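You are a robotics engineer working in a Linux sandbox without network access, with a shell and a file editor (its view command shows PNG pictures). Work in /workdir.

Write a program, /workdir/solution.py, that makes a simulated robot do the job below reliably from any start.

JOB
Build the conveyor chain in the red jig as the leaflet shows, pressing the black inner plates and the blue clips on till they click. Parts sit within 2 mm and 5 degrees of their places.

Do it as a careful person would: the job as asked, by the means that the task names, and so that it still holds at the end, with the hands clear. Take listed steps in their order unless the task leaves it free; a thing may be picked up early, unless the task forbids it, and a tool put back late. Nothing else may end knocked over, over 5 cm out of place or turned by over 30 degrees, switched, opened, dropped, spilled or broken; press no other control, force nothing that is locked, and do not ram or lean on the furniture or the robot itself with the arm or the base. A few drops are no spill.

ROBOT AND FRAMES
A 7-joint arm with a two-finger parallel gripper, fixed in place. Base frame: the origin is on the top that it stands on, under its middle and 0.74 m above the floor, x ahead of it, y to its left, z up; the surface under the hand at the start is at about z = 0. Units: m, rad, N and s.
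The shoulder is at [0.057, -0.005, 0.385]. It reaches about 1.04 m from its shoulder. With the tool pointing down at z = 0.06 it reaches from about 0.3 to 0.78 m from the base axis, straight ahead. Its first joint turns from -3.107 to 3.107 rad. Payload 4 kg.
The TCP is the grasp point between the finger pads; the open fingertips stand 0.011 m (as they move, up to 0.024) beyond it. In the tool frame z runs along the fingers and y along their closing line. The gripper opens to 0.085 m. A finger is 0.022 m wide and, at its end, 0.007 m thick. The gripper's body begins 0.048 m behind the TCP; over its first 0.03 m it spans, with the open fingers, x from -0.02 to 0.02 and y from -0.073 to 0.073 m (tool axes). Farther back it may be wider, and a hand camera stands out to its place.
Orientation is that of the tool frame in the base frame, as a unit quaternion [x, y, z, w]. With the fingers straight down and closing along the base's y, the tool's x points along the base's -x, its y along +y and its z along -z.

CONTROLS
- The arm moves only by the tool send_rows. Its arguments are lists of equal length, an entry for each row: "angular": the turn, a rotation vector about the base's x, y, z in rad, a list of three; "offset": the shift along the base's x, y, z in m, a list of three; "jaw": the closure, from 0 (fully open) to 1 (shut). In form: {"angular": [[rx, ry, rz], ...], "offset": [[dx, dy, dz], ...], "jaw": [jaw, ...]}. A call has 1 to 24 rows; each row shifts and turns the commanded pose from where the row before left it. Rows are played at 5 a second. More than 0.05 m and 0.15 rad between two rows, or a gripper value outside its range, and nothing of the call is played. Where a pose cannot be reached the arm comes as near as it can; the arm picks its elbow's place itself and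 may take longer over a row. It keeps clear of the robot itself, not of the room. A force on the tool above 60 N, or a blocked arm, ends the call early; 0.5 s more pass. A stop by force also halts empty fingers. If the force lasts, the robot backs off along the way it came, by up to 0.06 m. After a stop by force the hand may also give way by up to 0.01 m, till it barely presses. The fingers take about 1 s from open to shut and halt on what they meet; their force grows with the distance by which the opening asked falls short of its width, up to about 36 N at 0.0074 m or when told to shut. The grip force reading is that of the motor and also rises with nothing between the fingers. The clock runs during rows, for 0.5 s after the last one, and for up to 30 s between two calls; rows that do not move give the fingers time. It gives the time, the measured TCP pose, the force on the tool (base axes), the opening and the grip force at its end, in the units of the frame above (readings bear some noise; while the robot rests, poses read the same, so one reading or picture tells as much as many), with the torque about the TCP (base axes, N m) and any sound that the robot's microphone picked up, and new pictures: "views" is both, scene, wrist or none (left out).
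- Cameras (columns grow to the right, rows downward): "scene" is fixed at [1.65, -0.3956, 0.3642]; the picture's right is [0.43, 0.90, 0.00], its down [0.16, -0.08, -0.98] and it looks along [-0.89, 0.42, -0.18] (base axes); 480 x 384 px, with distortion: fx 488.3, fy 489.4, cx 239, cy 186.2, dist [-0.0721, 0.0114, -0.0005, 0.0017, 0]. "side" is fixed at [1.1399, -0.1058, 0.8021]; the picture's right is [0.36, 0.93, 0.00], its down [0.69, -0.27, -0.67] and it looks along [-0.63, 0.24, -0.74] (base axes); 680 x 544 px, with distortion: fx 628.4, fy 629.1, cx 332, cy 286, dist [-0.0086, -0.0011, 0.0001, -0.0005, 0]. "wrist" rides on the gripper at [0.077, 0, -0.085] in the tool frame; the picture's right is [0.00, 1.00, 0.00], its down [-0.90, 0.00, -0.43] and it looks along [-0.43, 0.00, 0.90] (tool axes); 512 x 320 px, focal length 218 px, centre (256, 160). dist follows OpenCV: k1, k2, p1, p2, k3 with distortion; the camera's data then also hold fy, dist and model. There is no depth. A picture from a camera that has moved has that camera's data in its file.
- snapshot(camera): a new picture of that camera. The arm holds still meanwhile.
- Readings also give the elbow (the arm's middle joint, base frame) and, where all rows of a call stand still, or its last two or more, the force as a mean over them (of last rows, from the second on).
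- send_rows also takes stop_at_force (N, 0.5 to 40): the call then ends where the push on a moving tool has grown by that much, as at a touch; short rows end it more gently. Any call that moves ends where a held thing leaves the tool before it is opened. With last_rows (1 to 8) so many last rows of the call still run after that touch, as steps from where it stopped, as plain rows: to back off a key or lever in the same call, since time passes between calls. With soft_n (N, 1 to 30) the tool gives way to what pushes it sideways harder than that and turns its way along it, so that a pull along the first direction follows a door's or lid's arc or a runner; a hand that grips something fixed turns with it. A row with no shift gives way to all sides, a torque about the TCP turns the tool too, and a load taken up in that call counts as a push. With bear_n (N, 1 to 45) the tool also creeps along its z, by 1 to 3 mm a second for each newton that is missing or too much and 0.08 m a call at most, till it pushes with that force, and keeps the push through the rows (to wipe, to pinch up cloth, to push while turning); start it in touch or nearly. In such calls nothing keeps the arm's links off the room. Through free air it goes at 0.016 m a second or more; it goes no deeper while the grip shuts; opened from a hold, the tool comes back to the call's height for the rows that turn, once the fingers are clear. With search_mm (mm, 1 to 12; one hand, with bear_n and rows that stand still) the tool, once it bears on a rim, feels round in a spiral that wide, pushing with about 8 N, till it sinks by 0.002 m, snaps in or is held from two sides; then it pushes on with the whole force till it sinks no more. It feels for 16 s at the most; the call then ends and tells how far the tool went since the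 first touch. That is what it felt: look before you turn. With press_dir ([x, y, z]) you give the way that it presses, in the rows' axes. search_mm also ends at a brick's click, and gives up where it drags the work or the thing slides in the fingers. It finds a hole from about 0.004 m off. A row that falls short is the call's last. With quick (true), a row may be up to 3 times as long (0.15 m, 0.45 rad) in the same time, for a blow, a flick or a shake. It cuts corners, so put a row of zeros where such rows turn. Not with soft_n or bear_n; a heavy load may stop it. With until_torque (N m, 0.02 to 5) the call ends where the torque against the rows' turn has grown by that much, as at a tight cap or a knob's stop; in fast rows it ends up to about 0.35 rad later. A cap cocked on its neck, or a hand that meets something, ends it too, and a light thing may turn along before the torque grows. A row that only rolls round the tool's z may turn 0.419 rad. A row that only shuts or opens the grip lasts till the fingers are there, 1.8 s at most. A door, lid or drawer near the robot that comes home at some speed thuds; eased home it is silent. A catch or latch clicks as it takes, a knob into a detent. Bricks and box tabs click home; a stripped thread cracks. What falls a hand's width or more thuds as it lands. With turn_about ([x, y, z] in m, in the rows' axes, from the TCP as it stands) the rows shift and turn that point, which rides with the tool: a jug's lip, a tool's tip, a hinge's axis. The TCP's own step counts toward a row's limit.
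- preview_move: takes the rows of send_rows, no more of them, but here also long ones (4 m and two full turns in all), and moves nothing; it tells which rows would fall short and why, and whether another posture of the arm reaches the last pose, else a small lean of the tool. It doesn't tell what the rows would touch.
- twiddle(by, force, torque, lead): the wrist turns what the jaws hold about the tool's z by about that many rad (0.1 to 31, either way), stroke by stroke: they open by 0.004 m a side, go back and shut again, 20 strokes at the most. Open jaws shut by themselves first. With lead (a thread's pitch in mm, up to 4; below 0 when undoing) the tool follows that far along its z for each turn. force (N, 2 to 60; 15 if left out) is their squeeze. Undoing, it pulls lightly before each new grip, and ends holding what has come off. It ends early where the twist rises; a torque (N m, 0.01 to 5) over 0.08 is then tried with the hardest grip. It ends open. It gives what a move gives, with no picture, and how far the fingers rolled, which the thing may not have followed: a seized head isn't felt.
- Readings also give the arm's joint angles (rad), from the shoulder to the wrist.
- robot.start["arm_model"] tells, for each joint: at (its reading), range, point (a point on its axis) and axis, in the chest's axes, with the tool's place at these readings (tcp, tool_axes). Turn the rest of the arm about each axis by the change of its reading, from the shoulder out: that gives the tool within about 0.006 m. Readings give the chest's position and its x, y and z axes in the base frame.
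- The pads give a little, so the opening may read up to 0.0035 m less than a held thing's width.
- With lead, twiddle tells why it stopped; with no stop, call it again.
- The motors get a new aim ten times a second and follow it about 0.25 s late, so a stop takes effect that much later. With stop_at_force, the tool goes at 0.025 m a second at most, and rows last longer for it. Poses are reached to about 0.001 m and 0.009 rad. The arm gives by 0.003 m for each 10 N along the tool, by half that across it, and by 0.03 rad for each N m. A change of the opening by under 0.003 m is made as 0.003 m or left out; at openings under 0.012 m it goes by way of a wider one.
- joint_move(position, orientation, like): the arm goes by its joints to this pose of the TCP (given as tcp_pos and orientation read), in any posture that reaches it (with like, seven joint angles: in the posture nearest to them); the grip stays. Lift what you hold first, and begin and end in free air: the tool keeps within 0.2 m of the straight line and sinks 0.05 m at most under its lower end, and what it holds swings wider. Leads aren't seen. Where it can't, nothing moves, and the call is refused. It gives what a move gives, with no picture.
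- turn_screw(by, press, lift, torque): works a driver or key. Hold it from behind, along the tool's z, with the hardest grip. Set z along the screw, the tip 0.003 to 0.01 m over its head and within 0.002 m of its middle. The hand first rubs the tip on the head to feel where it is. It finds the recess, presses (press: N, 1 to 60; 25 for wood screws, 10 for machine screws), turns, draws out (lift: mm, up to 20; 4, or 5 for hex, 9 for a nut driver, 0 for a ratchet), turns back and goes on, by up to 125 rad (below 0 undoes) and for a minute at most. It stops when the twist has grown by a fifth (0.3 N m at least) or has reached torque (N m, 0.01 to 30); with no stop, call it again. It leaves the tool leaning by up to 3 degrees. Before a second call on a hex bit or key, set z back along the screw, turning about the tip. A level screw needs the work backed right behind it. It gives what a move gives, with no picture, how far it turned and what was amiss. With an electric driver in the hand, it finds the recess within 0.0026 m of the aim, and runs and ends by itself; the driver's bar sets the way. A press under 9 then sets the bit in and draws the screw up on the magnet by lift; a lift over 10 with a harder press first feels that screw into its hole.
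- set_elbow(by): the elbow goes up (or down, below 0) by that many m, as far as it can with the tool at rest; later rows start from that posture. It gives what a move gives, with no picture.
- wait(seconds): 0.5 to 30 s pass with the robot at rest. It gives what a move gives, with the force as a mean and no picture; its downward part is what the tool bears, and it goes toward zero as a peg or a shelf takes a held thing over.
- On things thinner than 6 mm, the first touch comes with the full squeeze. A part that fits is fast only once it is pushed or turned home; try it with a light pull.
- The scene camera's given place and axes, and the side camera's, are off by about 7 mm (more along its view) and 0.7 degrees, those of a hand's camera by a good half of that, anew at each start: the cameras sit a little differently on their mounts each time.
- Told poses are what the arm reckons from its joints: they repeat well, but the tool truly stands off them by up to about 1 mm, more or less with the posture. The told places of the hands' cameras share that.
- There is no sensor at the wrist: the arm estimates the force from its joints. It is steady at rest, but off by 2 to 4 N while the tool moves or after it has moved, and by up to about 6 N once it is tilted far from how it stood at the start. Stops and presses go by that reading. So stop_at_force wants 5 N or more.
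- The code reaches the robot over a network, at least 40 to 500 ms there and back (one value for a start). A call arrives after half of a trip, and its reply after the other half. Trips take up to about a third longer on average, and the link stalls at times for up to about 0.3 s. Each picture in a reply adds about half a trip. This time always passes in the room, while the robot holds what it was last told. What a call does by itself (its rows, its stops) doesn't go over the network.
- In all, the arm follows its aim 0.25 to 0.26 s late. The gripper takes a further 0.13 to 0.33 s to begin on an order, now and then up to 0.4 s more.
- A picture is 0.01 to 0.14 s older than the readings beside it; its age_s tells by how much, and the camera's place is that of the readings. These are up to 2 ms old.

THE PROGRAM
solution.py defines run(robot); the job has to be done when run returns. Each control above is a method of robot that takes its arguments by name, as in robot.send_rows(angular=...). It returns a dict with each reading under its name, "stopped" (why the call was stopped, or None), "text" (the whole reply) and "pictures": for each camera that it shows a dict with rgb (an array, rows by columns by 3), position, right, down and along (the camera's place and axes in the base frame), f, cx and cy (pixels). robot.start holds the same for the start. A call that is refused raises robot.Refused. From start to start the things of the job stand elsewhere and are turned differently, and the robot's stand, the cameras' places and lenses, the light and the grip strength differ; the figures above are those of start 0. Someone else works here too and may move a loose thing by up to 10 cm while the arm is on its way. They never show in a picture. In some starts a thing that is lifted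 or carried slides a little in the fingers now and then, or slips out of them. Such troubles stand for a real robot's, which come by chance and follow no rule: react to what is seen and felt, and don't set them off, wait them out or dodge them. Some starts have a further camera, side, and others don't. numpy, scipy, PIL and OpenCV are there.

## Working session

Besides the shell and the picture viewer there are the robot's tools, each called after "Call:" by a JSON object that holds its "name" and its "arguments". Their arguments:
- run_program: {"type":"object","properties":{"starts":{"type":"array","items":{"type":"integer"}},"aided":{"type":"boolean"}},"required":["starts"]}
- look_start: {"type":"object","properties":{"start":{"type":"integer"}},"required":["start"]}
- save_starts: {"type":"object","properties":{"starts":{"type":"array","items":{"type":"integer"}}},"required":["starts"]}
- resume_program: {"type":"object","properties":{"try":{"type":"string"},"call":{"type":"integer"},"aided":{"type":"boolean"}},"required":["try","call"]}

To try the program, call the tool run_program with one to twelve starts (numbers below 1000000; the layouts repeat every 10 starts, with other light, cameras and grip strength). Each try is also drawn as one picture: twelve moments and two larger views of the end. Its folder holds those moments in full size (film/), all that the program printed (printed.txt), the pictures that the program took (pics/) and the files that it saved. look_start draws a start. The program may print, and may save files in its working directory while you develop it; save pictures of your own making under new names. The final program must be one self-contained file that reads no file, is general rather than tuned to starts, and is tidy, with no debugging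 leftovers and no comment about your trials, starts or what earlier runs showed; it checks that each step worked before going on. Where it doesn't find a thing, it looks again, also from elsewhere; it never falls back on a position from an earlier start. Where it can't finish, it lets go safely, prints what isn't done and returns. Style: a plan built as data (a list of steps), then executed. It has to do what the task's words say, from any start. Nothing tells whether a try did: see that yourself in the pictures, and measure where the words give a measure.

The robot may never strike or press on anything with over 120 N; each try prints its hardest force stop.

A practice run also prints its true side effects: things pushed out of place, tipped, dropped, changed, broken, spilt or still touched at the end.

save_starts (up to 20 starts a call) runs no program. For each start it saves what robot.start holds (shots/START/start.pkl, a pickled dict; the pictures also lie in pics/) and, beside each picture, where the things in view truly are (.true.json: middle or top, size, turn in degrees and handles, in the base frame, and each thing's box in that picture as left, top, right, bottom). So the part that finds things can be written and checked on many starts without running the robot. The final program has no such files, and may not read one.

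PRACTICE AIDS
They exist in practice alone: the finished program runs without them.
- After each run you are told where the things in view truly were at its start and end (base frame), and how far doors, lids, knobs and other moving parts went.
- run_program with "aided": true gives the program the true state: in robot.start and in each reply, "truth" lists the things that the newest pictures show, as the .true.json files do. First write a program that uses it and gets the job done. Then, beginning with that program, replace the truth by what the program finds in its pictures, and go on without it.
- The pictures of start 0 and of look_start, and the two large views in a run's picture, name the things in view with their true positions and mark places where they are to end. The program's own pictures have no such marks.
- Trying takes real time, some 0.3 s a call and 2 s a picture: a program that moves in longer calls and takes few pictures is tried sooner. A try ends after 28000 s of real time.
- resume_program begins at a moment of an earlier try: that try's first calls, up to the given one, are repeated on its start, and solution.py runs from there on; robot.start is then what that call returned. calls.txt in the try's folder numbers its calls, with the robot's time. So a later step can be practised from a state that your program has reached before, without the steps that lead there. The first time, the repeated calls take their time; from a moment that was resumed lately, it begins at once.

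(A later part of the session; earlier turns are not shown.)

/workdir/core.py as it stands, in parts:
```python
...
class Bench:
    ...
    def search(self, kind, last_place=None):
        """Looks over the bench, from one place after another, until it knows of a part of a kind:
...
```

Call:
{"name": "run_program", "arguments": {"starts": [0,1,2,3,4,5], "aided": true}}

```text
start 0: the program ran to its end; ended at 1398 s after 607 calls; force stops 0; side effects: none; picture: runs/033_start0/film.png
truly, at the start (base frame, m): pin link middle [0.414, 0.047, 0.02], turned 176.0 degrees; outer plate middle [0.166, 0.126, 0.02], turned -1.0 degrees; pin link middle [0.715, 0.018, 0.02], turned -107.0 degrees; outer plate middle [0.169, 0.236, 0.02], turned -1.0 degrees; bush link middle [0.747, 0.313, 0.012], turned 0.0 degrees; bush link middle [0.787, 0.109, 0.012], turned 100.0 degrees; bush link middle [0.886, 0.21, 0.012], turned 41.0 degrees; nylon roller middle [0.395, 0.27, 0.008], turned -117.0 degrees; nylon roller middle [0.346, 0.341, 0.008], turned -15.0 degrees; nylon roller middle [0.642, 0.228, 0.008], turned -166.0 degrees; nylon roller middle [0.723, 0.249, 0.008], turned -95.0 degrees; nylon roller middle [0.549, 0.299, 0.008], turned 109.0 degrees; nylon roller middle [0.589, 0.372, 0.008], turned -138.0 degrees; push-on clip middle [0.168, 0.181, 0.019], turned -1.0 degrees; push-on clip middle [0.17, 0.291, 0.019], turned -1.0 degrees; inner plate middle [0.272, 0.124, 0.02], turned -1.0 degrees
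truly, at the end (base frame, m): pin link middle [0.45, 0.185, 0.032], turned 0.0 degrees; outer plate middle [0.55, 0.185, 0.043], turned -180.0 degrees; pin link middle [0.55, 0.185, 0.032], turned 0.0 degrees; outer plate middle [0.45, 0.185, 0.043], turned 0.0 degrees; bush link middle [0.5, 0.185, 0.028], turned 180.0 degrees; bush link middle [0.4, 0.185, 0.028], turned -180.0 degrees; bush link middle [0.6, 0.185, 0.028], turned -180.0 degrees; nylon roller middle [0.375, 0.185, 0.028], turned 82.0 degrees; nylon roller middle [0.475, 0.185, 0.028], turned 178.0 degrees; nylon roller middle [0.625, 0.185, 0.028], turned -139.0 degrees; nylon roller middle [0.575, 0.185, 0.028], turned -122.0 degrees; nylon roller middle [0.425, 0.185, 0.028], turned 48.0 degrees; nylon roller middle [0.525, 0.185, 0.028], turned -174.0 degrees; push-on clip middle [0.45, 0.185, 0.047], turned 0.0 degrees; push-on clip middle [0.55, 0.185, 0.047], turned 0.0 degrees; inner plate middle [0.6, 0.185, 0.039], turned 0.0 degrees
real time 1713 s, calls 693

start 1: the program ran to its end; ended at 1008 s after 395 calls; force stops 0; side effects: none; picture: runs/033_start1/film.png
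truly, at the start (base frame, m): pin link middle [0.127, -0.264, 0.02], turned -176.0 degrees; outer plate middle [0.842, -0.128, 0.02], turned -174.0 degrees; pin link middle [0.417, -0.313, 0.02], turned -168.0 degrees; outer plate middle [0.853, -0.238, 0.02], turned -174.0 degrees; bush link middle [0.2, -0.246, 0.012], turned -82.0 degrees; bush link middle [0.479, -0.077, 0.012], turned 81.0 degrees; bush link middle [0.265, -0.245, 0.012], turned 123.0 degrees; nylon roller middle [0.627, -0.051, 0.008], turned 38.0 degrees; nylon roller middle [0.242, -0.161, 0.008], turned 127.0 degrees; nylon roller middle [0.568, -0.342, 0.008], turned 33.0 degrees; nylon roller middle [0.386, -0.076, 0.008], turned 100.0 degrees; nylon roller middle [0.352, 0.017, 0.008], turned 55.0 degrees; nylon roller middle [0.577, -0.093, 0.008], turned -155.0 degrees; push-on clip middle [0.847, -0.183, 0.019], turned -174.0 degrees; push-on clip middle [0.858, -0.293, 0.019], turned -174.0 degrees; inner plate middle [0.736, -0.139, 0.02], turned -174.0 degrees
truly, at the end (base frame, m): pin link middle [0.55, -0.185, 0.032], turned 0.0 degrees; outer plate middle [0.45, -0.185, 0.043], turned -180.0 degrees; pin link middle [0.45, -0.185, 0.032], turned 0.0 degrees; outer plate middle [0.55, -0.185, 0.043], turned 180.0 degrees; bush link middle [0.6, -0.185, 0.028], turned 0.0 degrees; bush link middle [0.4, -0.185, 0.028], turned 0.0 degrees; bush link middle [0.5, -0.185, 0.028], turned -180.0 degrees; nylon roller middle [0.526, -0.185, 0.028], turned -35.0 degrees; nylon roller middle [0.625, -0.185, 0.028], turned 121.0 degrees; nylon roller middle [0.475, -0.185, 0.028], turned 117.0 degrees; nylon roller middle [0.375, -0.185, 0.028], turned 10.0 degrees; nylon roller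 middle [0.575, -0.185, 0.028], turned 32.0 degrees; nylon roller middle [0.426, -0.185, 0.028], turned -166.0 degrees; push-on clip middle [0.45, -0.185, 0.047], turned -180.0 degrees; push-on clip middle [0.55, -0.185, 0.047], turned 180.0 degrees; inner plate middle [0.4, -0.185, 0.039], turned 180.0 degrees
real time 1157 s, calls 468

start 2: the program ran to its end; ended at 1894 s after 793 calls; force stops 0; side effects: none; picture: runs/033_start2/film.png
truly, at the start (base frame, m): pin link middle [0.818, 0.119, 0.02], turned 171.0 degrees; outer plate middle [0.088, 0.246, 0.02], turned -11.0 degrees; pin link middle [0.503, 0.402, 0.02], turned 117.0 degrees; outer plate middle [0.109, 0.354, 0.02], turned -11.0 degrees; bush link middle [0.852, 0.275, 0.012], turned -147.0 degrees; bush link middle [0.718, 0.215, 0.012], turned 29.0 degrees; bush link middle [0.698, 0.307, 0.012], turned 51.0 degrees; nylon roller middle [0.531, 0.169, 0.008], turned 13.0 degrees; nylon roller middle [0.339, 0.096, 0.008], turned 134.0 degrees; nylon roller middle [0.496, 0.313, 0.008], turned -98.0 degrees; nylon roller middle [0.576, 0.084, 0.008], turned 100.0 degrees; nylon roller middle [0.466, 0.055, 0.008], turned 55.0 degrees; nylon roller middle [0.703, 0.055, 0.008], turned 96.0 degrees; push-on clip middle [0.098, 0.3, 0.019], turned -11.0 degrees; push-on clip middle [0.119, 0.408, 0.019], turned -11.0 degrees; inner plate middle [0.192, 0.226, 0.02], turned -11.0 degrees
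truly, at the end (base frame, m): pin link middle [0.5, 0.235, 0.032], turned 180.0 degrees; outer plate middle [0.5, 0.235, 0.043], turned 180.0 degrees; pin link middle [0.4, 0.235, 0.032], turned 0.0 degrees; outer plate middle [0.4, 0.235, 0.043], turned 0.0 degrees; bush link middle [0.55, 0.235, 0.028], turned 179.0 degrees; bush link middle [0.45, 0.235, 0.028], turned -180.0 degrees; bush link middle [0.35, 0.235, 0.028], turned 0.0 degrees; nylon roller middle [0.425, 0.236, 0.028], turned 112.0 degrees; nylon roller middle [0.325, 0.235, 0.028], turned -165.0 degrees; nylon roller middle [0.375, 0.235, 0.028], turned 179.0 degrees; nylon roller middle [0.525, 0.236, 0.028], turned 108.0 degrees; nylon roller middle [0.475, 0.236, 0.028], turned 57.0 degrees; nylon roller middle [0.575, 0.235, 0.028], turned 94.0 degrees; push-on clip middle [0.5, 0.235, 0.047], turned 0.0 degrees; push-on clip middle [0.4, 0.235, 0.047], turned -180.0 degrees; inner plate middle [0.55, 0.235, 0.039], turned 179.0 degrees
real time 2304 s, calls 891

start 3: the program ran to its end; ended at 1022 s after 446 calls; force stops 0; side effects: none; picture: runs/033_start3/film.png
truly, at the start (base frame, m): pin link middle [0.59, 0.324, 0.02], turned -102.0 degrees; outer plate middle [0.025, 0.25, 0.02], turned -13.0 degrees; pin link middle [0.675, 0.146, 0.02], turned -94.0 degrees; outer plate middle [0.05, 0.357, 0.02], turned -13.0 degrees; bush link middle [0.747, 0.046, 0.012], turned -28.0 degrees; bush link middle [0.413, 0.355, 0.012], turned -149.0 degrees; bush link middle [0.751, 0.137, 0.012], turned 144.0 degrees; nylon roller middle [0.324, 0.304, 0.008], turned -5.0 degrees; nylon roller middle [0.434, 0.289, 0.008], turned -68.0 degrees; nylon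 roller middle [0.258, 0.039, 0.008], turned -105.0 degrees; nylon roller middle [0.504, 0.304, 0.008], turned -144.0 degrees; nylon roller middle [0.698, 0.264, 0.008], turned -26.0 degrees; nylon roller middle [0.794, 0.255, 0.008], turned -5.0 degrees; push-on clip middle [0.038, 0.303, 0.019], turned -13.0 degrees; push-on clip middle [0.063, 0.41, 0.019], turned -13.0 degrees; inner plate middle [0.128, 0.225, 0.02], turned -13.0 degrees
truly, at the end (base frame, m): pin link middle [0.35, 0.235, 0.032], turned 180.0 degrees; outer plate middle [0.45, 0.235, 0.043], turned -180.0 degrees; pin link middle [0.45, 0.235, 0.032], turned 0.0 degrees; outer plate middle [0.35, 0.235, 0.043], turned 0.0 degrees; bush link middle [0.5, 0.235, 0.028], turned 0.0 degrees; bush link middle [0.3, 0.235, 0.028], turned 1.0 degrees; bush link middle [0.4, 0.235, 0.028], turned -180.0 degrees; nylon roller middle [0.275, 0.235, 0.028], turned -155.0 degrees; nylon roller middle [0.375, 0.235, 0.028], turned -43.0 degrees; nylon roller middle [0.525, 0.236, 0.028], turned -71.0 degrees; nylon roller middle [0.325, 0.236, 0.028], turned -135.0 degrees; nylon roller middle [0.425, 0.235, 0.028], turned -35.0 degrees; nylon roller middle [0.475, 0.235, 0.028], turned -39.0 degrees; push-on clip middle [0.45, 0.235, 0.047], turned 0.0 degrees; push-on clip middle [0.35, 0.235, 0.047], turned 180.0 degrees; inner plate middle [0.5, 0.235, 0.039], turned 180.0 degrees
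real time 1163 s, calls 521

start 4: the program ran to its end; ended at 807 s after 375 calls; force stops 0; side effects: none; picture: runs/033_start4/film.png
truly, at the start (base frame, m): pin link middle [0.771, -0.415, 0.02], turned -135.0 degrees; outer plate middle [0.266, 0.121, 0.02], turned -58.0 degrees; pin link middle [0.686, -0.214, 0.02], turned 130.0 degrees; outer plate middle [0.359, 0.179, 0.02], turned -58.0 degrees; bush link middle [0.494, -0.032, 0.012], turned 137.0 degrees; bush link middle [0.669, -0.301, 0.012], turned -17.0 degrees; bush link middle [0.711, -0.129, 0.012], turned 34.0 degrees; nylon roller middle [0.535, 0.071, 0.008], turned 152.0 degrees; nylon roller middle [0.659, -0.042, 0.008], turned -45.0 degrees; nylon roller middle [0.595, -0.144, 0.008], turned -54.0 degrees; nylon roller middle [0.407, -0.211, 0.008], turned -142.0 degrees; nylon roller middle [0.57, -0.337, 0.008], turned 8.0 degrees; nylon roller middle [0.554, -0.098, 0.008], turned -48.0 degrees; push-on clip middle [0.312, 0.15, 0.019], turned -58.0 degrees; push-on clip middle [0.406, 0.208, 0.019], turned -58.0 degrees; inner plate middle [0.322, 0.031, 0.02], turned -58.0 degrees
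truly, at the end (base frame, m): pin link middle [0.52, -0.187, 0.032], turned 136.0 degrees; outer plate middle [0.52, -0.187, 0.043], turned 135.0 degrees; pin link middle [0.449, -0.117, 0.032], turned -45.0 degrees; outer plate middle [0.449, -0.117, 0.043], turned -45.0 degrees; bush link middle [0.414, -0.081, 0.028], turned 135.0 degrees; bush link middle [0.555, -0.222, 0.028], turned -45.0 degrees; bush link middle [0.485, -0.152, 0.028], turned -45.0 degrees; nylon roller middle [0.573, -0.24, 0.028], turned 87.0 degrees; nylon roller middle [0.538, -0.205, 0.028], turned -139.0 degrees; nylon roller middle [0.467, -0.134, 0.028], turned -83.0 degrees; nylon roller middle [0.396, -0.063, 0.028], turned 9.0 degrees; nylon roller middle [0.502, -0.17, 0.028], turned 68.0 degrees; nylon roller middle [0.432, -0.099, 0.028], turned 166.0 degrees; push-on clip middle [0.52, -0.187, 0.047], turned -44.0 degrees; push-on clip middle [0.449, -0.117, 0.047], turned -45.0 degrees; inner plate middle [0.555, -0.222, 0.039], turned -44.0 degrees
real time 1001 s, calls 437

start 5: the program ran to its end; ended at 4411 s after 1491 calls; force stops 0; side effects: none; picture: runs/033_start5/film.png
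truly, at the start (base frame, m): pin link middle [0.709, -0.293, 0.02], turned -67.0 degrees; outer plate middle [0.263, 0.111, 0.02], turned -45.0 degrees; pin link middle [0.645, -0.503, 0.02], turned -112.0 degrees; outer plate middle [0.34, 0.189, 0.02], turned -45.0 degrees; bush link middle [0.803, -0.193, 0.012], turned -75.0 degrees; bush link middle [0.393, -0.23, 0.012], turned -116.0 degrees; bush link middle [0.62, -0.342, 0.012], turned -90.0 degrees; nylon roller middle [0.455, 0.307, 0.008], turned -85.0 degrees; nylon roller middle [0.625, -0.158, 0.008], turned -62.0 degrees; nylon roller middle [0.447, 0.031, 0.008], turned -104.0 degrees; nylon roller middle [0.332, -0.196, 0.008], turned 44.0 degrees; nylon roller middle [0.505, -0.017, 0.008], turned -82.0 degrees; nylon roller middle [0.522, -0.093, 0.008], turned -111.0 degrees; push-on clip middle [0.301, 0.15, 0.019], turned -45.0 degrees; push-on clip middle [0.379, 0.228, 0.019], turned -45.0 degrees; inner plate middle [0.338, 0.036, 0.02], turned -45.0 degrees
truly, at the end (base frame, m): pin link middle [0.449, -0.117, 0.032], turned 135.0 degrees; outer plate middle [0.52, -0.187, 0.043], turned 135.0 degrees; pin link middle [0.52, -0.187, 0.032], turned -45.0 degrees; outer plate middle [0.449, -0.116, 0.043], turned -45.0 degrees; bush link middle [0.555, -0.222, 0.028], turned 135.0 degrees; bush link middle [0.414, -0.081, 0.028], turned -45.0 degrees; bush link middle [0.484, -0.152, 0.028], turned -45.0 degrees; nylon roller middle [0.573, -0.24, 0.028], turned 172.0 degrees; nylon roller middle [0.502, -0.17, 0.028], turned -103.0 degrees; nylon roller middle [0.396, -0.064, 0.028], turned -164.0 degrees; nylon roller middle [0.538, -0.205, 0.028], turned 125.0 degrees; nylon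 roller middle [0.467, -0.134, 0.028], turned -137.0 degrees; nylon roller middle [0.431, -0.099, 0.028], turned -114.0 degrees; push-on clip middle [0.55, 0.032, 0.01], turned -134.0 degrees; push-on clip middle [0.449, -0.117, 0.047], turned -45.0 degrees; inner plate middle [0.414, -0.081, 0.039], turned -44.0 degrees
Not done: fit the clip at +50 mm; press the clip at +50 mm
real time 4350 s, calls 1642
```

```bash
cd /workdir && for s in 0 1 2 3 4; do echo == $s; grep -E "##|fallen|DRAG|press force" runs/033_start$s/trace.txt | cut -c1-170 | sed 's/miss=.*heard/heard/' ; done | head -120
```

```text
== 0
 84   200  ## fit the bush link at +100 mm, attempt 1: stopped in row 8: the held thing left the tool; the commanded pose is now the measured one
 96   224    fallen kind=bush link place=[386.3, 24.8, -0.1] score=0.59 at=[338.9, 10.2, -0.1] tilt=0.00 true=1.4mm,0
157   376  ## fit the roller at -25 mm, attempt 1: stopped in row 13: the held thing left the tool; the commanded pose is now the measured one
165   395    fallen kind=roller place=[-64.9, 65.3, -0.1] score=0.68 at=[-64.1, 63.8, -0.1] tilt=0.00 true=1.3mm,0
238   558    press force=[-2.3, -0.7, 14.2] heard=snap
240   561  ## FLIP
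268   628  ## FLIPPED
276   645    fallen kind=inner plate place=[-80.0, -140.0, 36.6] score=0.83 at=[-56.1, -168.7, -0.1] tilt=0.00
327   768  ## press the inner plate at +0 mm, attempt 1: the inner plate did not snap, and has been turned over
343   809    fallen kind=inner plate place=[-40.0, -140.0, 36.5] score=0.78 at=[-16.2, -164.1, -0.1] tilt=0.00
361   853    press force=[-4.5, -0.2, 17.7] heard=snap
383   893    press force=[-7.2, -2.8, 23.4] heard=snap
413   959  ## FLIP
448  1048  ## FLIPPED
460  1070    fallen kind=clip place=[-80.0, -140.0, 34.1] score=0.80 at=[-56.8, -166.4, -0.1] tilt=0.00
492  1145  ## press the clip at -50 mm, attempt 1: stopped in row 4: the held thing left the tool; the commanded pose is now the measured one
503  1166    fallen kind=clip place=[-50.2, 0.1, -0.1] score=0.60 at=[-49.7, 0.3, 45.2] tilt=0.00 true=1.0mm,180
541  1249  ## press the clip at -50 mm, attempt 2: the clip did not snap, and has been turned over
558  1295    fallen kind=clip place=[-80.0, -140.0, 34.0] score=0.81 at=[-54.1, -161.3, -0.1] tilt=0.00 true=1.4mm,0
577  1338    press force=[-4.4, -1.2, 20.5] heard=snap
604  1393    press force=[-4.5, -0.6, 16.5] heard=snap
== 1
196   509    press force=[-3.6, 1.0, 20.7] heard=snap
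218   557    press force=[-7.3, 3.8, 25.7] heard=snap
240   604    press force=[-8.3, 2.0, 22.7] heard=snap
288   714    press force=[-5.8, 1.2, 25.8] heard=snap
290   718  ## FLIP
308   775  ## FLIPPED
317   799    fallen kind=clip place=[120.0, 140.0, 34.0] score=0.83 at=[122.2, 172.7, -0.1] tilt=0.00 true=0.4mm,180
364   917  ## press the clip at +50 mm, attempt 1: the clip did not snap, and has been turned over
374   956    fallen kind=clip place=[-160.0, -140.0, 34.1] score=0.91 at=[-122.5, -135.9, -0.1] tilt=0.00 true=0.4mm,0
392  1002    press force=[-5.5, 1.8, 16.2] heard=snap
== 2
212   498    press force=[-3.8, -2.3, 28.6] heard=snap
214   501  ## FLIP
240   567  ## FLIPPED
251   590    fallen kind=inner plate place=[-80.0, 140.0, 37.1] score=0.88 at=[-40.2, 141.1, -0.1] tilt=0.00
307   723  ## press the inner plate at +0 mm, attempt 1: the inner plate did not snap, and has been turned over
321   753    fallen kind=inner plate place=[40.0, 140.0, 36.6] score=0.84 at=[0.6, 142.1, -0.1] tilt=0.00
340   798    press force=[-5.8, -3.7, 25.3] heard=snap
342   801  ## FLIP
366   864  ## FLIPPED
374   881    fallen kind=inner plate place=[-80.0, 140.0, 37.1] score=0.90 at=[-43.2, 140.5, -0.1] tilt=0.00 true=1.4mm,180
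428  1015  ## press the inner plate at +100 mm, attempt 1: the inner plate did not snap, and has been turned over
439  1044    fallen kind=inner plate place=[80.0, 140.0, 36.5] score=0.81 at=[46.4, 141.3, -0.1] tilt=0.00 true=0.4mm,0
459  1089    press force=[-9.1, -3.9, 24.0] heard=snap
508  1196  ## FLIP
538  1267  ## FLIPPED
554  1296    fallen kind=clip place=[-80.0, 140.0, 34.3] score=0.59 at=[-82.2, 174.4, 9.6] tilt=88.96 true=1.1mm,90
567  1332  DRAG 
567  1332  ## fit the clip at -50 mm, attempt 1: the clip had to be drawn into the open first
579  1356    fallen kind=clip place=[-81.9, 158.3, 9.6] score=0.63 at=[-82.1, 159.3, 9.8] tilt=88.43 true=1.3mm,90
588  1385  DRAG 
588  1385  ## fit the clip at -50 mm, attempt 2: the clip had to be drawn into the open first
598  1408    fallen kind=clip place=[-79.7, 143.4, 9.8] score=0.66 at=[-81.1, 143.1, 9.8] tilt=87.54 true=0.2mm,90
607  1437  DRAG 
607  1437  ## fit the clip at -50 mm, attempt 3: the clip had to be drawn into the open first
617  1460    fallen kind=clip place=[-78.7, 127.3, 9.9] score=0.65 at=[-79.5, 128.9, 10.0] tilt=88.06 true=0.9mm,91
625  1487  DRAG 
625  1487  ## fit the clip at -50 mm, attempt 4: the clip had to be drawn into the open first
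635  1511    fallen kind=clip place=[-77.1, 113.0, 10.0] score=0.62 at=[-78.0, 113.9, 10.0] tilt=86.71 true=0.8mm,89
643  1537  DRAG 
643  1537  ## fit the clip at -50 mm, attempt 5: the clip had to be drawn into the open first
651  1559    fallen kind=clip place=[-75.6, 98.1, 10.1] score=0.62 at=[-75.9, 98.3, 10.0] tilt=87.29 true=0.2mm,90
657  1584  DRAG 
657  1584  ## fit the clip at -50 mm, attempt 6: the clip had to be drawn into the open first
665  1606    fallen kind=clip place=[-73.6, 82.4, 10.1] score=0.70 at=[-74.8, 84.0, 10.0] tilt=87.59 true=0.8mm,90
671  1632  DRAG 
671  1632  ## fit the clip at -50 mm, attempt 7: the clip had to be drawn into the open first
679  1653    fallen kind=clip place=[-59.4, 77.3, 10.1] score=0.91 at=[-62.7, 84.7, -0.1] tilt=0.00 true=0.5mm,180
731  1768  ## press the clip at -50 mm, attempt 1: the clip did not snap, and has been turned over
746  1799    fallen kind=clip place=[40.0, 140.0, 34.1] score=0.91 at=[3.4, 142.8, -0.1] tilt=0.00 true=0.7mm,0
765  1844    press force=[-3.2, -1.5, 20.5] heard=snap
790  1889    press force=[-3.6, -2.1, 17.2] heard=snap
== 3
206   479    press force=[-0.6, -3.2, 22.9] heard=snap
215   498  ## fit the inner plate at +0 mm, attempt 1: stopped in row 6: the held thing left the tool; the commanded pose is now the measured one
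227   523    fallen kind=inner plate place=[-137.4, 55.7, -0.1] score=0.76 at=[-191.0, 53.3, 6.4] tilt=8.12
236   555  DRAG 
236   555  ## fit the inner plate at +0 mm, attempt 2: the inner plate had to be drawn into the open first
246   580    fallen kind=inner plate place=[-151.4, 80.7, 8.4] score=0.79 at=[-155.3, 79.3, -0.1] tilt=0.00
267   629    press force=[0.1, -0.6, 12.9] heard=snap
294   685    press force=[-6.3, -7.9, 24.9] heard=snap
340   791  ## FLIP
368   860  ## flip, attempt 1: the fingers did not close on the clip
391   910    fallen kind=clip place=[-80.0, 140.0, 0.9] score=0.90 at=[-82.0, 140.8, -0.1] tilt=0.00 true=0.3mm,0
415   964    press force=[-2.2, -5.7, 31.0] heard=snap
443  1016    press force=[-5.5, -3.7, 25.5] heard=snap
== 4
230   534    press force=[-5.5, 2.0, 23.6] heard=snap
251   574    press force=[-6.8, 0.7, 20.4] heard=snap
273   615    press force=[-8.9, 4.4, 25.4] heard=snap
337   744    press force=[-7.5, 2.8, 36.8] heard=snap
359   802    press force=[-5.1, 3.1, 13.8] heard=snap
```

```bash
cd /workdir && grep -E "##|fallen|press force" runs/033_start5/trace.txt | cut -c1-150 | sed 's/miss=.*heard/heard/;s/; the commanded pose is now the measured one//' | tail -100
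```

```text
316   766    fallen kind=clip place=[-83.2, 176.5, 9.3] score=0.35 at=[-84.2, 176.6, 9.6] tilt=89.12 true=0.9mm,90
335   812    press force=[-3.7, 3.0, 21.7] heard=snap
369   912    fallen kind=clip place=[-82.8, 177.2, 9.2] score=0.37 at=[-84.4, 176.5, 9.3] tilt=88.25 true=1.0mm,90
380   954    fallen kind=clip place=[-83.4, 176.5, 9.3] score=0.36 at=[-83.7, 176.6, 9.4] tilt=87.89 true=1.1mm,90
391   995    fallen kind=clip place=[-59.9, 255.5, 0.0] score=0.52 at=[-84.3, 176.5, 9.7] tilt=89.11 true=0.8mm,90
401  1028    fallen kind=clip place=[-83.3, 176.5, 9.7] score=0.38 at=[-84.2, 176.5, 9.5] tilt=87.36 true=0.9mm,90
411  1066    fallen kind=clip place=[140.0, 249.5, 0.0] score=0.00
419  1085    fallen kind=clip place=[-100.0, 0.0, 0.0] score=0.26 at=[-83.5, 175.5, 11.7] tilt=89.17 true=2.0mm,90
427  1111    fallen kind=clip place=[-82.5, 175.5, 11.7] score=0.32 at=[-84.5, 176.5, 9.5] tilt=87.67 true=0.9mm,90
436  1142    fallen kind=clip place=[100.0, 0.0, 0.0] score=0.00
436  1142  ## fit the clip at +50 mm, attempt 1: no clip is to be seen
471  1243    fallen kind=clip place=[-82.9, 177.2, 8.9] score=0.36 at=[-83.8, 176.2, 9.4] tilt=88.33 true=0.9mm,90
482  1284    fallen kind=clip place=[-82.8, 176.2, 9.4] score=0.34 at=[-83.8, 176.5, 9.6] tilt=87.55 true=1.0mm,90
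493  1325    fallen kind=clip place=[-59.9, 255.5, 0.0] score=0.49 at=[-81.6, 176.4, 9.7] tilt=85.22 true=1.0mm,90
503  1359    fallen kind=clip place=[-82.6, 176.4, 9.8] score=0.38 at=[-84.3, 176.5, 9.4] tilt=86.99 true=0.9mm,90
513  1396    fallen kind=clip place=[140.0, 249.5, 0.0] score=0.00
521  1415    fallen kind=clip place=[-100.0, 0.0, 0.0] score=0.00
530  1437    fallen kind=clip place=[100.0, 0.0, 0.0] score=0.00
530  1437  ## fit the clip at +50 mm, attempt 2: no clip is to be seen
562  1533    fallen kind=clip place=[-82.8, 177.2, 9.0] score=0.36 at=[-83.7, 176.4, 9.3] tilt=88.64 true=1.1mm,90
580  1586    fallen kind=clip place=[-82.7, 176.4, 9.3] score=0.36 at=[-83.7, 176.5, 9.4] tilt=87.67 true=1.1mm,90
591  1628    fallen kind=clip place=[-59.9, 255.5, 0.0] score=0.51 at=[-81.6, 176.4, 9.8] tilt=86.33 true=1.0mm,90
601  1663    fallen kind=clip place=[-82.6, 176.3, 9.8] score=0.38 at=[-81.8, 176.4, 9.7] tilt=88.52 true=0.9mm,90
611  1700    fallen kind=clip place=[140.0, 249.5, 0.0] score=0.00
619  1720    fallen kind=clip place=[-100.0, 0.0, 0.0] score=0.00
628  1742    fallen kind=clip place=[100.0, 0.0, 0.0] score=0.00
628  1742  ## fit the clip at +50 mm, attempt 3: no clip is to be seen
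663  1842    fallen kind=clip place=[-82.7, 177.1, 9.1] score=0.37 at=[-83.7, 176.2, 9.2] tilt=88.56 true=1.0mm,90
674  1883    fallen kind=clip place=[-82.7, 176.2, 9.3] score=0.34 at=[-83.7, 176.4, 9.3] tilt=87.72 true=1.1mm,90
685  1925    fallen kind=clip place=[-59.9, 255.5, 0.0] score=0.49 at=[-84.4, 176.5, 9.8] tilt=88.15 true=0.8mm,90
695  1960    fallen kind=clip place=[-83.4, 176.5, 9.8] score=0.38 at=[-84.3, 176.6, 9.6] tilt=87.24 true=0.9mm,90
705  1997    fallen kind=clip place=[140.0, 249.5, 0.0] score=0.00
713  2017    fallen kind=clip place=[-100.0, 0.0, 0.0] score=0.00
722  2040    fallen kind=clip place=[100.0, 0.0, 0.0] score=0.00
722  2040  ## fit the clip at +50 mm, attempt 4: no clip is to be seen
754  2137    fallen kind=clip place=[-82.9, 177.2, 9.3] score=0.35 at=[-83.6, 176.4, 9.1] tilt=89.12 true=1.2mm,90
772  2190    fallen kind=clip place=[-82.6, 176.4, 9.1] score=0.33 at=[-84.2, 176.6, 9.3] tilt=88.13 true=1.0mm,90
783  2233    fallen kind=clip place=[-59.9, 255.5, 0.0] score=0.48 at=[-81.7, 176.4, 9.7] tilt=85.52 true=1.0mm,90
793  2267    fallen kind=clip place=[-82.7, 176.4, 9.7] score=0.37 at=[-84.4, 176.5, 9.6] tilt=87.46 true=0.8mm,90
803  2304    fallen kind=clip place=[140.0, 249.5, 0.0] score=0.00
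811  2324    fallen kind=clip place=[-100.0, 0.0, 0.0] score=0.00
820  2347    fallen kind=clip place=[100.0, 0.0, 0.0] score=0.00
820  2347  ## fit the clip at +50 mm, attempt 5: no clip is to be seen
855  2448    fallen kind=clip place=[-82.9, 177.1, 9.3] score=0.40 at=[-83.9, 176.4, 9.3] tilt=87.87 true=1.0mm,90
866  2490    fallen kind=clip place=[-82.9, 176.4, 9.4] score=0.35 at=[-84.4, 176.6, 9.5] tilt=87.84 true=1.0mm,90
877  2533    fallen kind=clip place=[-59.9, 255.5, 0.0] score=0.49 at=[-81.8, 176.4, 9.8] tilt=85.93 true=0.9mm,90
887  2567    fallen kind=clip place=[-82.8, 176.4, 9.9] score=0.40 at=[-81.9, 176.5, 9.8] tilt=89.26 true=0.8mm,90
897  2605    fallen kind=clip place=[140.0, 249.5, 0.0] score=0.00
905  2626    fallen kind=clip place=[-100.0, 0.0, 0.0] score=0.00
914  2648    fallen kind=clip place=[100.0, 0.0, 0.0] score=0.00
914  2648  ## fit the clip at +50 mm, attempt 6: no clip is to be seen
946  2746    fallen kind=clip place=[-82.9, 177.2, 8.8] score=0.35 at=[-84.3, 176.5, 9.2] tilt=88.40 true=1.0mm,90
964  2800    fallen kind=clip place=[-83.3, 176.5, 9.2] score=0.32 at=[-83.7, 176.5, 9.3] tilt=88.26 true=1.2mm,90
975  2842    fallen kind=clip place=[-59.9, 255.5, 0.0] score=0.50 at=[-81.6, 176.4, 9.8] tilt=85.53 true=1.0mm,90
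985  2875    fallen kind=clip place=[-82.6, 176.4, 9.9] score=0.38 at=[-81.7, 176.4, 9.7] tilt=86.51 true=1.0mm,90
995  2913    fallen kind=clip place=[140.0, 249.5, 0.0] score=0.00
1003  2933    fallen kind=clip place=[-100.0, 0.0, 0.0] score=0.00
1012  2954    fallen kind=clip place=[100.0, 0.0, 0.0] score=0.00
1012  2954  ## fit the clip at +50 mm, attempt 7: no clip is to be seen
1047  3051    fallen kind=clip place=[-82.7, 177.1, 9.1] score=0.37 at=[-84.4, 176.3, 9.4] tilt=88.97 true=0.7mm,90
1058  3090    fallen kind=clip place=[-83.4, 176.3, 9.5] score=0.35 at=[-84.3, 176.5, 9.6] tilt=88.26 true=0.8mm,90
1069  3130    fallen kind=clip place=[-59.9, 255.5, 0.0] score=0.49 at=[-84.4, 176.5, 9.6] tilt=88.02 true=0.9mm,90
1079  3163    fallen kind=clip place=[-83.4, 176.5, 9.6] score=0.39 at=[-81.8, 176.4, 9.8] tilt=87.68 true=0.9mm,90
1089  3199    fallen kind=clip place=[140.0, 249.5, 0.0] score=0.00
1097  3218    fallen kind=clip place=[-100.0, 0.0, 0.0] score=0.00
1106  3240    fallen kind=clip place=[100.0, 0.0, 0.0] score=0.00
1106  3240  ## fit the clip at +50 mm, attempt 8: no clip is to be seen
1138  3332    fallen kind=clip place=[-82.9, 177.1, 8.9] score=0.35 at=[-83.7, 176.6, 9.2] tilt=89.49 true=1.3mm,90
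1156  3384    fallen kind=clip place=[-82.7, 176.6, 9.2] score=0.34 at=[-83.7, 176.5, 9.4] tilt=87.50 true=1.1mm,90
1167  3424    fallen kind=clip place=[-59.9, 255.5, 0.0] score=0.54 at=[-81.7, 176.4, 9.6] tilt=86.04 true=1.0mm,90
1177  3457    fallen kind=clip place=[-82.7, 176.4, 9.7] score=0.39 at=[-81.7, 176.5, 9.6] tilt=87.89 true=1.0mm,90
1187  3494    fallen kind=clip place=[140.0, 249.5, 0.0] score=0.00
1195  3513    fallen kind=clip place=[-100.0, 0.0, 0.0] score=0.00
1204  3536    fallen kind=clip place=[100.0, 0.0, 0.0] score=0.00
1204  3536  ## fit the clip at +50 mm, attempt 9: no clip is to be seen
1239  3634    fallen kind=clip place=[-83.0, 177.2, 9.2] score=0.37 at=[-83.8, 176.6, 9.2] tilt=88.72 true=1.2mm,90
1250  3674    fallen kind=clip place=[-82.8, 176.6, 9.3] score=0.33 at=[-84.3, 176.7, 9.5] tilt=87.89 true=1.1mm,90
1261  3714    fallen kind=clip place=[-59.9, 255.5, 0.0] score=0.51 at=[-81.5, 176.4, 9.7] tilt=85.92 true=1.1mm,90
1271  3747    fallen kind=clip place=[-82.5, 176.4, 9.8] score=0.38 at=[-84.1, 176.5, 9.5] tilt=87.80 true=0.9mm,90
1281  3783    fallen kind=clip place=[140.0, 249.5, 0.0] score=0.00
1289  3802    fallen kind=clip place=[-100.0, 0.0, 0.0] score=0.00
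1298  3824    fallen kind=clip place=[100.0, 0.0, 0.0] score=0.00
1298  3824  ## fit the clip at +50 mm, attempt 10: no clip is to be seen
1330  3916    fallen kind=clip place=[-82.9, 177.2, 9.1] score=0.37 at=[-83.8, 176.3, 9.4] tilt=88.35 true=0.9mm,90
1348  3968    fallen kind=clip place=[-82.8, 176.3, 9.5] score=0.34 at=[-83.6, 176.5, 9.4] tilt=87.91 true=1.1mm,90
1359  4008    fallen kind=clip place=[-59.9, 255.5, 0.0] score=0.50 at=[-84.4, 176.4, 9.5] tilt=88.61 true=0.8mm,90
1369  4041    fallen kind=clip place=[-83.4, 176.4, 9.5] score=0.40 at=[-84.1, 176.4, 9.5] tilt=87.04 true=0.8mm,90
1379  4078    fallen kind=clip place=[140.0, 249.5, 0.0] score=0.00
1387  4097    fallen kind=clip place=[-100.0, 0.0, 0.0] score=0.00
1396  4119    fallen kind=clip place=[100.0, 0.0, 0.0] score=0.00
1396  4119  ## fit the clip at +50 mm, attempt 11: no clip is to be seen
1431  4216    fallen kind=clip place=[-82.8, 177.3, 8.8] score=0.39 at=[-83.9, 176.3, 9.3] tilt=87.95 true=0.9mm,90
1442  4256    fallen kind=clip place=[-82.9, 176.3, 9.4] score=0.36 at=[-83.8, 176.4, 9.6] tilt=87.98 true=0.9mm,90
1453  4297    fallen kind=clip place=[-59.9, 255.5, 0.0] score=0.51 at=[-81.6, 176.4, 9.8] tilt=85.65 true=1.0mm,90
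1463  4331    fallen kind=clip place=[-82.6, 176.4, 9.9] score=0.37 at=[-81.8, 176.4, 9.8] tilt=88.10 true=0.9mm,90
1473  4367    fallen kind=clip place=[140.0, 249.5, 0.0] score=0.00
1481  4387    fallen kind=clip place=[-100.0, 0.0, 0.0] score=0.00
1490  4409    fallen kind=clip place=[100.0, 0.0, 0.0] score=0.00
1490  4409  ## fit the clip at +50 mm, attempt 12: no clip is to be seen
1490  4409  ## Not done: fit the clip at +50 mm; press the clip at +50 mm
```

```bash
cd /workdir && cat tmp/calls.py; python tmp/calls.py runs/033_start2 559 568 | cut -c1-220
```

```text
import sys;sys.path.insert(0,'/workdir')
from dev import *
L=[e for e in read(sys.argv[1]) if 'reply' in e]
for i in range(int(sys.argv[2]),min(int(sys.argv[3])+1,len(L))):
    e=L[i];r=e['reply'];kw=e['kw']
    if 'tcp_pos' not in r: print(i,e['name']);continue
    print(i,e['name'],'rows',len(kw.get('jaw',[])),'d',np.round(np.sum(kw.get('offset',[[0,0,0]]),0),4),{k:v for k,v in kw.items() if k not in('jaw','offset','angular','views')},'t',r['t'],r['tcp_pos'],'F',r['ft_force'],'gap',r['finger_gap'],r['gripper_force'],'q',np.round(r['joint angles'],1) if len(sys.argv)>4 else '',r['stopped'] or '',r.get('heard') or '',r['text'].split('\n')[-1][:230] if 'search_mm' in kw else '')
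559 send_rows rows 7 d [ 0.005 -0.001 -0.008] {} t 1313.9 [0.3623, 0.4109, 0.1083] F [-0.4, -0.4, 0.0] gap 0.0276 0.1 q    
560 joint_move rows 0 d [0 0 0] {'position': [0.3623802332709642, 0.4106863079876521, 0.10818419793136345], 'orientation': [0.9563098869913965, -0.29040408985427263, -0.03244810097543934, -0.009164353850749934], 'like': 
561 joint_move rows 0 d [0 0 0] {'position': [0.3623802332709642, 0.4106863079876521, 0.10818419793136345], 'orientation': [0.9563098869913965, -0.29040408985427263, -0.03244810097543934, -0.009164353850749934], 'like': 
562 send_rows rows 7 d [ 0.004 -0.001 -0.007] {} t 1318.5 [0.3666, 0.41, 0.1021] F [0.9, 0.4, -0.6] gap 0.0276 0.1 q    
563 send_rows rows 3 d [0. 0. 0.] {} t 1320.4 [0.3666, 0.41, 0.1021] F [0.9, 0.4, -0.7] gap 0.0 35.5 q    
564 send_rows rows 23 d [-0.    -0.    -0.072] {'stop_at_force': 8.0} t 1325.4 [0.3671, 0.4098, 0.0428] F [0.4, 0.1, 0.2] gap 0.0 34.1 q  stopped in row 22: the force on the tool changed by as much as was asked; the comm
565 send_rows rows 8 d [ 0.001 -0.01   0.   ] {'bear_n': 3.0, 'press_dir': [0, 0, -1]} t 1327.6 [0.3674, 0.4015, 0.0431] F [0.5, 1.8, 3.4] gap 0.0 34.0 q    
566 send_rows rows 8 d [ 0.001 -0.01   0.   ] {'bear_n': 3.0, 'press_dir': [0, 0, -1]} t 1329.8 [0.3687, 0.3911, 0.043] F [-0.1, 2.0, 1.3] gap 0.0 35.3 q    
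567 send_rows rows 7 d [0.    0.    0.051] {} t 1331.9 [0.3683, 0.3906, 0.093] F [0.0, -0.4, -0.8] gap 0.0 35.4 q    
568 send_rows rows 9 d [ 0.012 -0.003  0.041] {} t 1335.5 [0.3794, 0.3871, 0.1338] F [-0.2, -0.1, -0.6] gap 0.0853 0.1 q    
```

```bash
cd /workdir && python - <<'EOF'
import glob,re,collections
D=collections.defaultdict(lambda:([],[]))
for f in sorted(glob.glob('runs/0[23]*_start*/trace.txt')):
    if f.startswith('runs/033_start5'): continue
    for l in open(f):
        m=re.search(r'fallen kind=(\w+).*score=([\d.]+)',l)
        if m and float(m[2])>0.15: D[m[1]]['true=' in l].append((float(m[2]),f[5:17].strip('/t'),l.split()[0]))
for k,(fa,tr) in D.items():
    if k=='inner': print(k,'all low',sorted(x[0] for x in fa+tr)[:30]);continue
    print(k,'false',len(fa),sorted(fa,reverse=True)[:14]);print('   true',len(tr),sorted(x[0] for x in tr)[:20])
EOF
```

```text
roller false 13 [(0.83, '025_start211', '183'), (0.81, '025_start236', '232'), (0.8, '025_start211', '228'), (0.78, '025_start261', '339'), (0.78, '025_start261', '323'), (0.78, '025_start261', '310'), (0.78, '025_start261', '236'), (0.75, '025_start261', '297'), (0.61, '025_start236', '205'), (0.49, '025_start236', '176'), (0.42, '025_start236', '187'), (0.26, '025_start261', '260'), (0.25, '025_start261', '272')]
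   true 11 [0.49, 0.56, 0.58, 0.59, 0.68, 0.7, 0.76, 0.79, 0.83, 0.83, 0.89]
pin false 2 [(0.72, '025_start236', '66'), (0.71, '025_start236', '51')]
   true 3 [0.5, 0.63, 0.73]
inner all low [0.28, 0.34, 0.35, 0.37, 0.38, 0.38, 0.39, 0.4, 0.4, 0.41, 0.41, 0.46, 0.47, 0.48, 0.49, 0.52, 0.53, 0.53, 0.54, 0.56, 0.58, 0.59, 0.6, 0.62, 0.65, 0.67, 0.68, 0.69, 0.7, 0.71]
bush false 11 [(0.69, '025_start261', '94'), (0.69, '025_start261', '175'), (0.65, '025_start254', '95'), (0.4, '025_start40', '224'), (0.4, '025_start40', '188'), (0.39, '025_start40', '139'), (0.38, '025_start40', '293'), (0.38, '025_start40', '241'), (0.37, '025_start40', '128'), (0.35, '025_start40', '276'), (0.34, '025_start40', '174')]
   true 3 [0.59, 0.7, 0.71]
outer false 18 [(0.68, '027_start66', '434'), (0.66, '027_start66', '356'), (0.66, '027_start66', '310'), (0.65, '027_start66', '409'), (0.6, '028_start70', '395'), (0.58, '027_start66', '393'), (0.57, '028_start70', '530'), (0.55, '028_start70', '564'), (0.54, '028_start70', '550'), (0.52, '028_start70', '452'), (0.51, '028_start70', '474'), (0.5, '028_start70', '499'), (0.47, '028_start70', '485'), (0.47, '028_start70', '428')]
   true 41 [0.33, 0.34, 0.34, 0.34, 0.34, 0.35, 0.35, 0.36, 0.37, 0.38, 0.41, 0.43, 0.44, 0.47, 0.47, 0.48, 0.5, 0.5, 0.51, 0.51]
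clip false 4 [(0.9, '027_start66', '265'), (0.81, '029_start87', '403'), (0.8, '033_start0', '460'), (0.32, '027_start63', '1053')]
   true 80 [0.18, 0.19, 0.2, 0.24, 0.25, 0.28, 0.3, 0.31, 0.33, 0.33, 0.37, 0.4, 0.42, 0.42, 0.44, 0.45, 0.45, 0.47, 0.5, 0.5]
```

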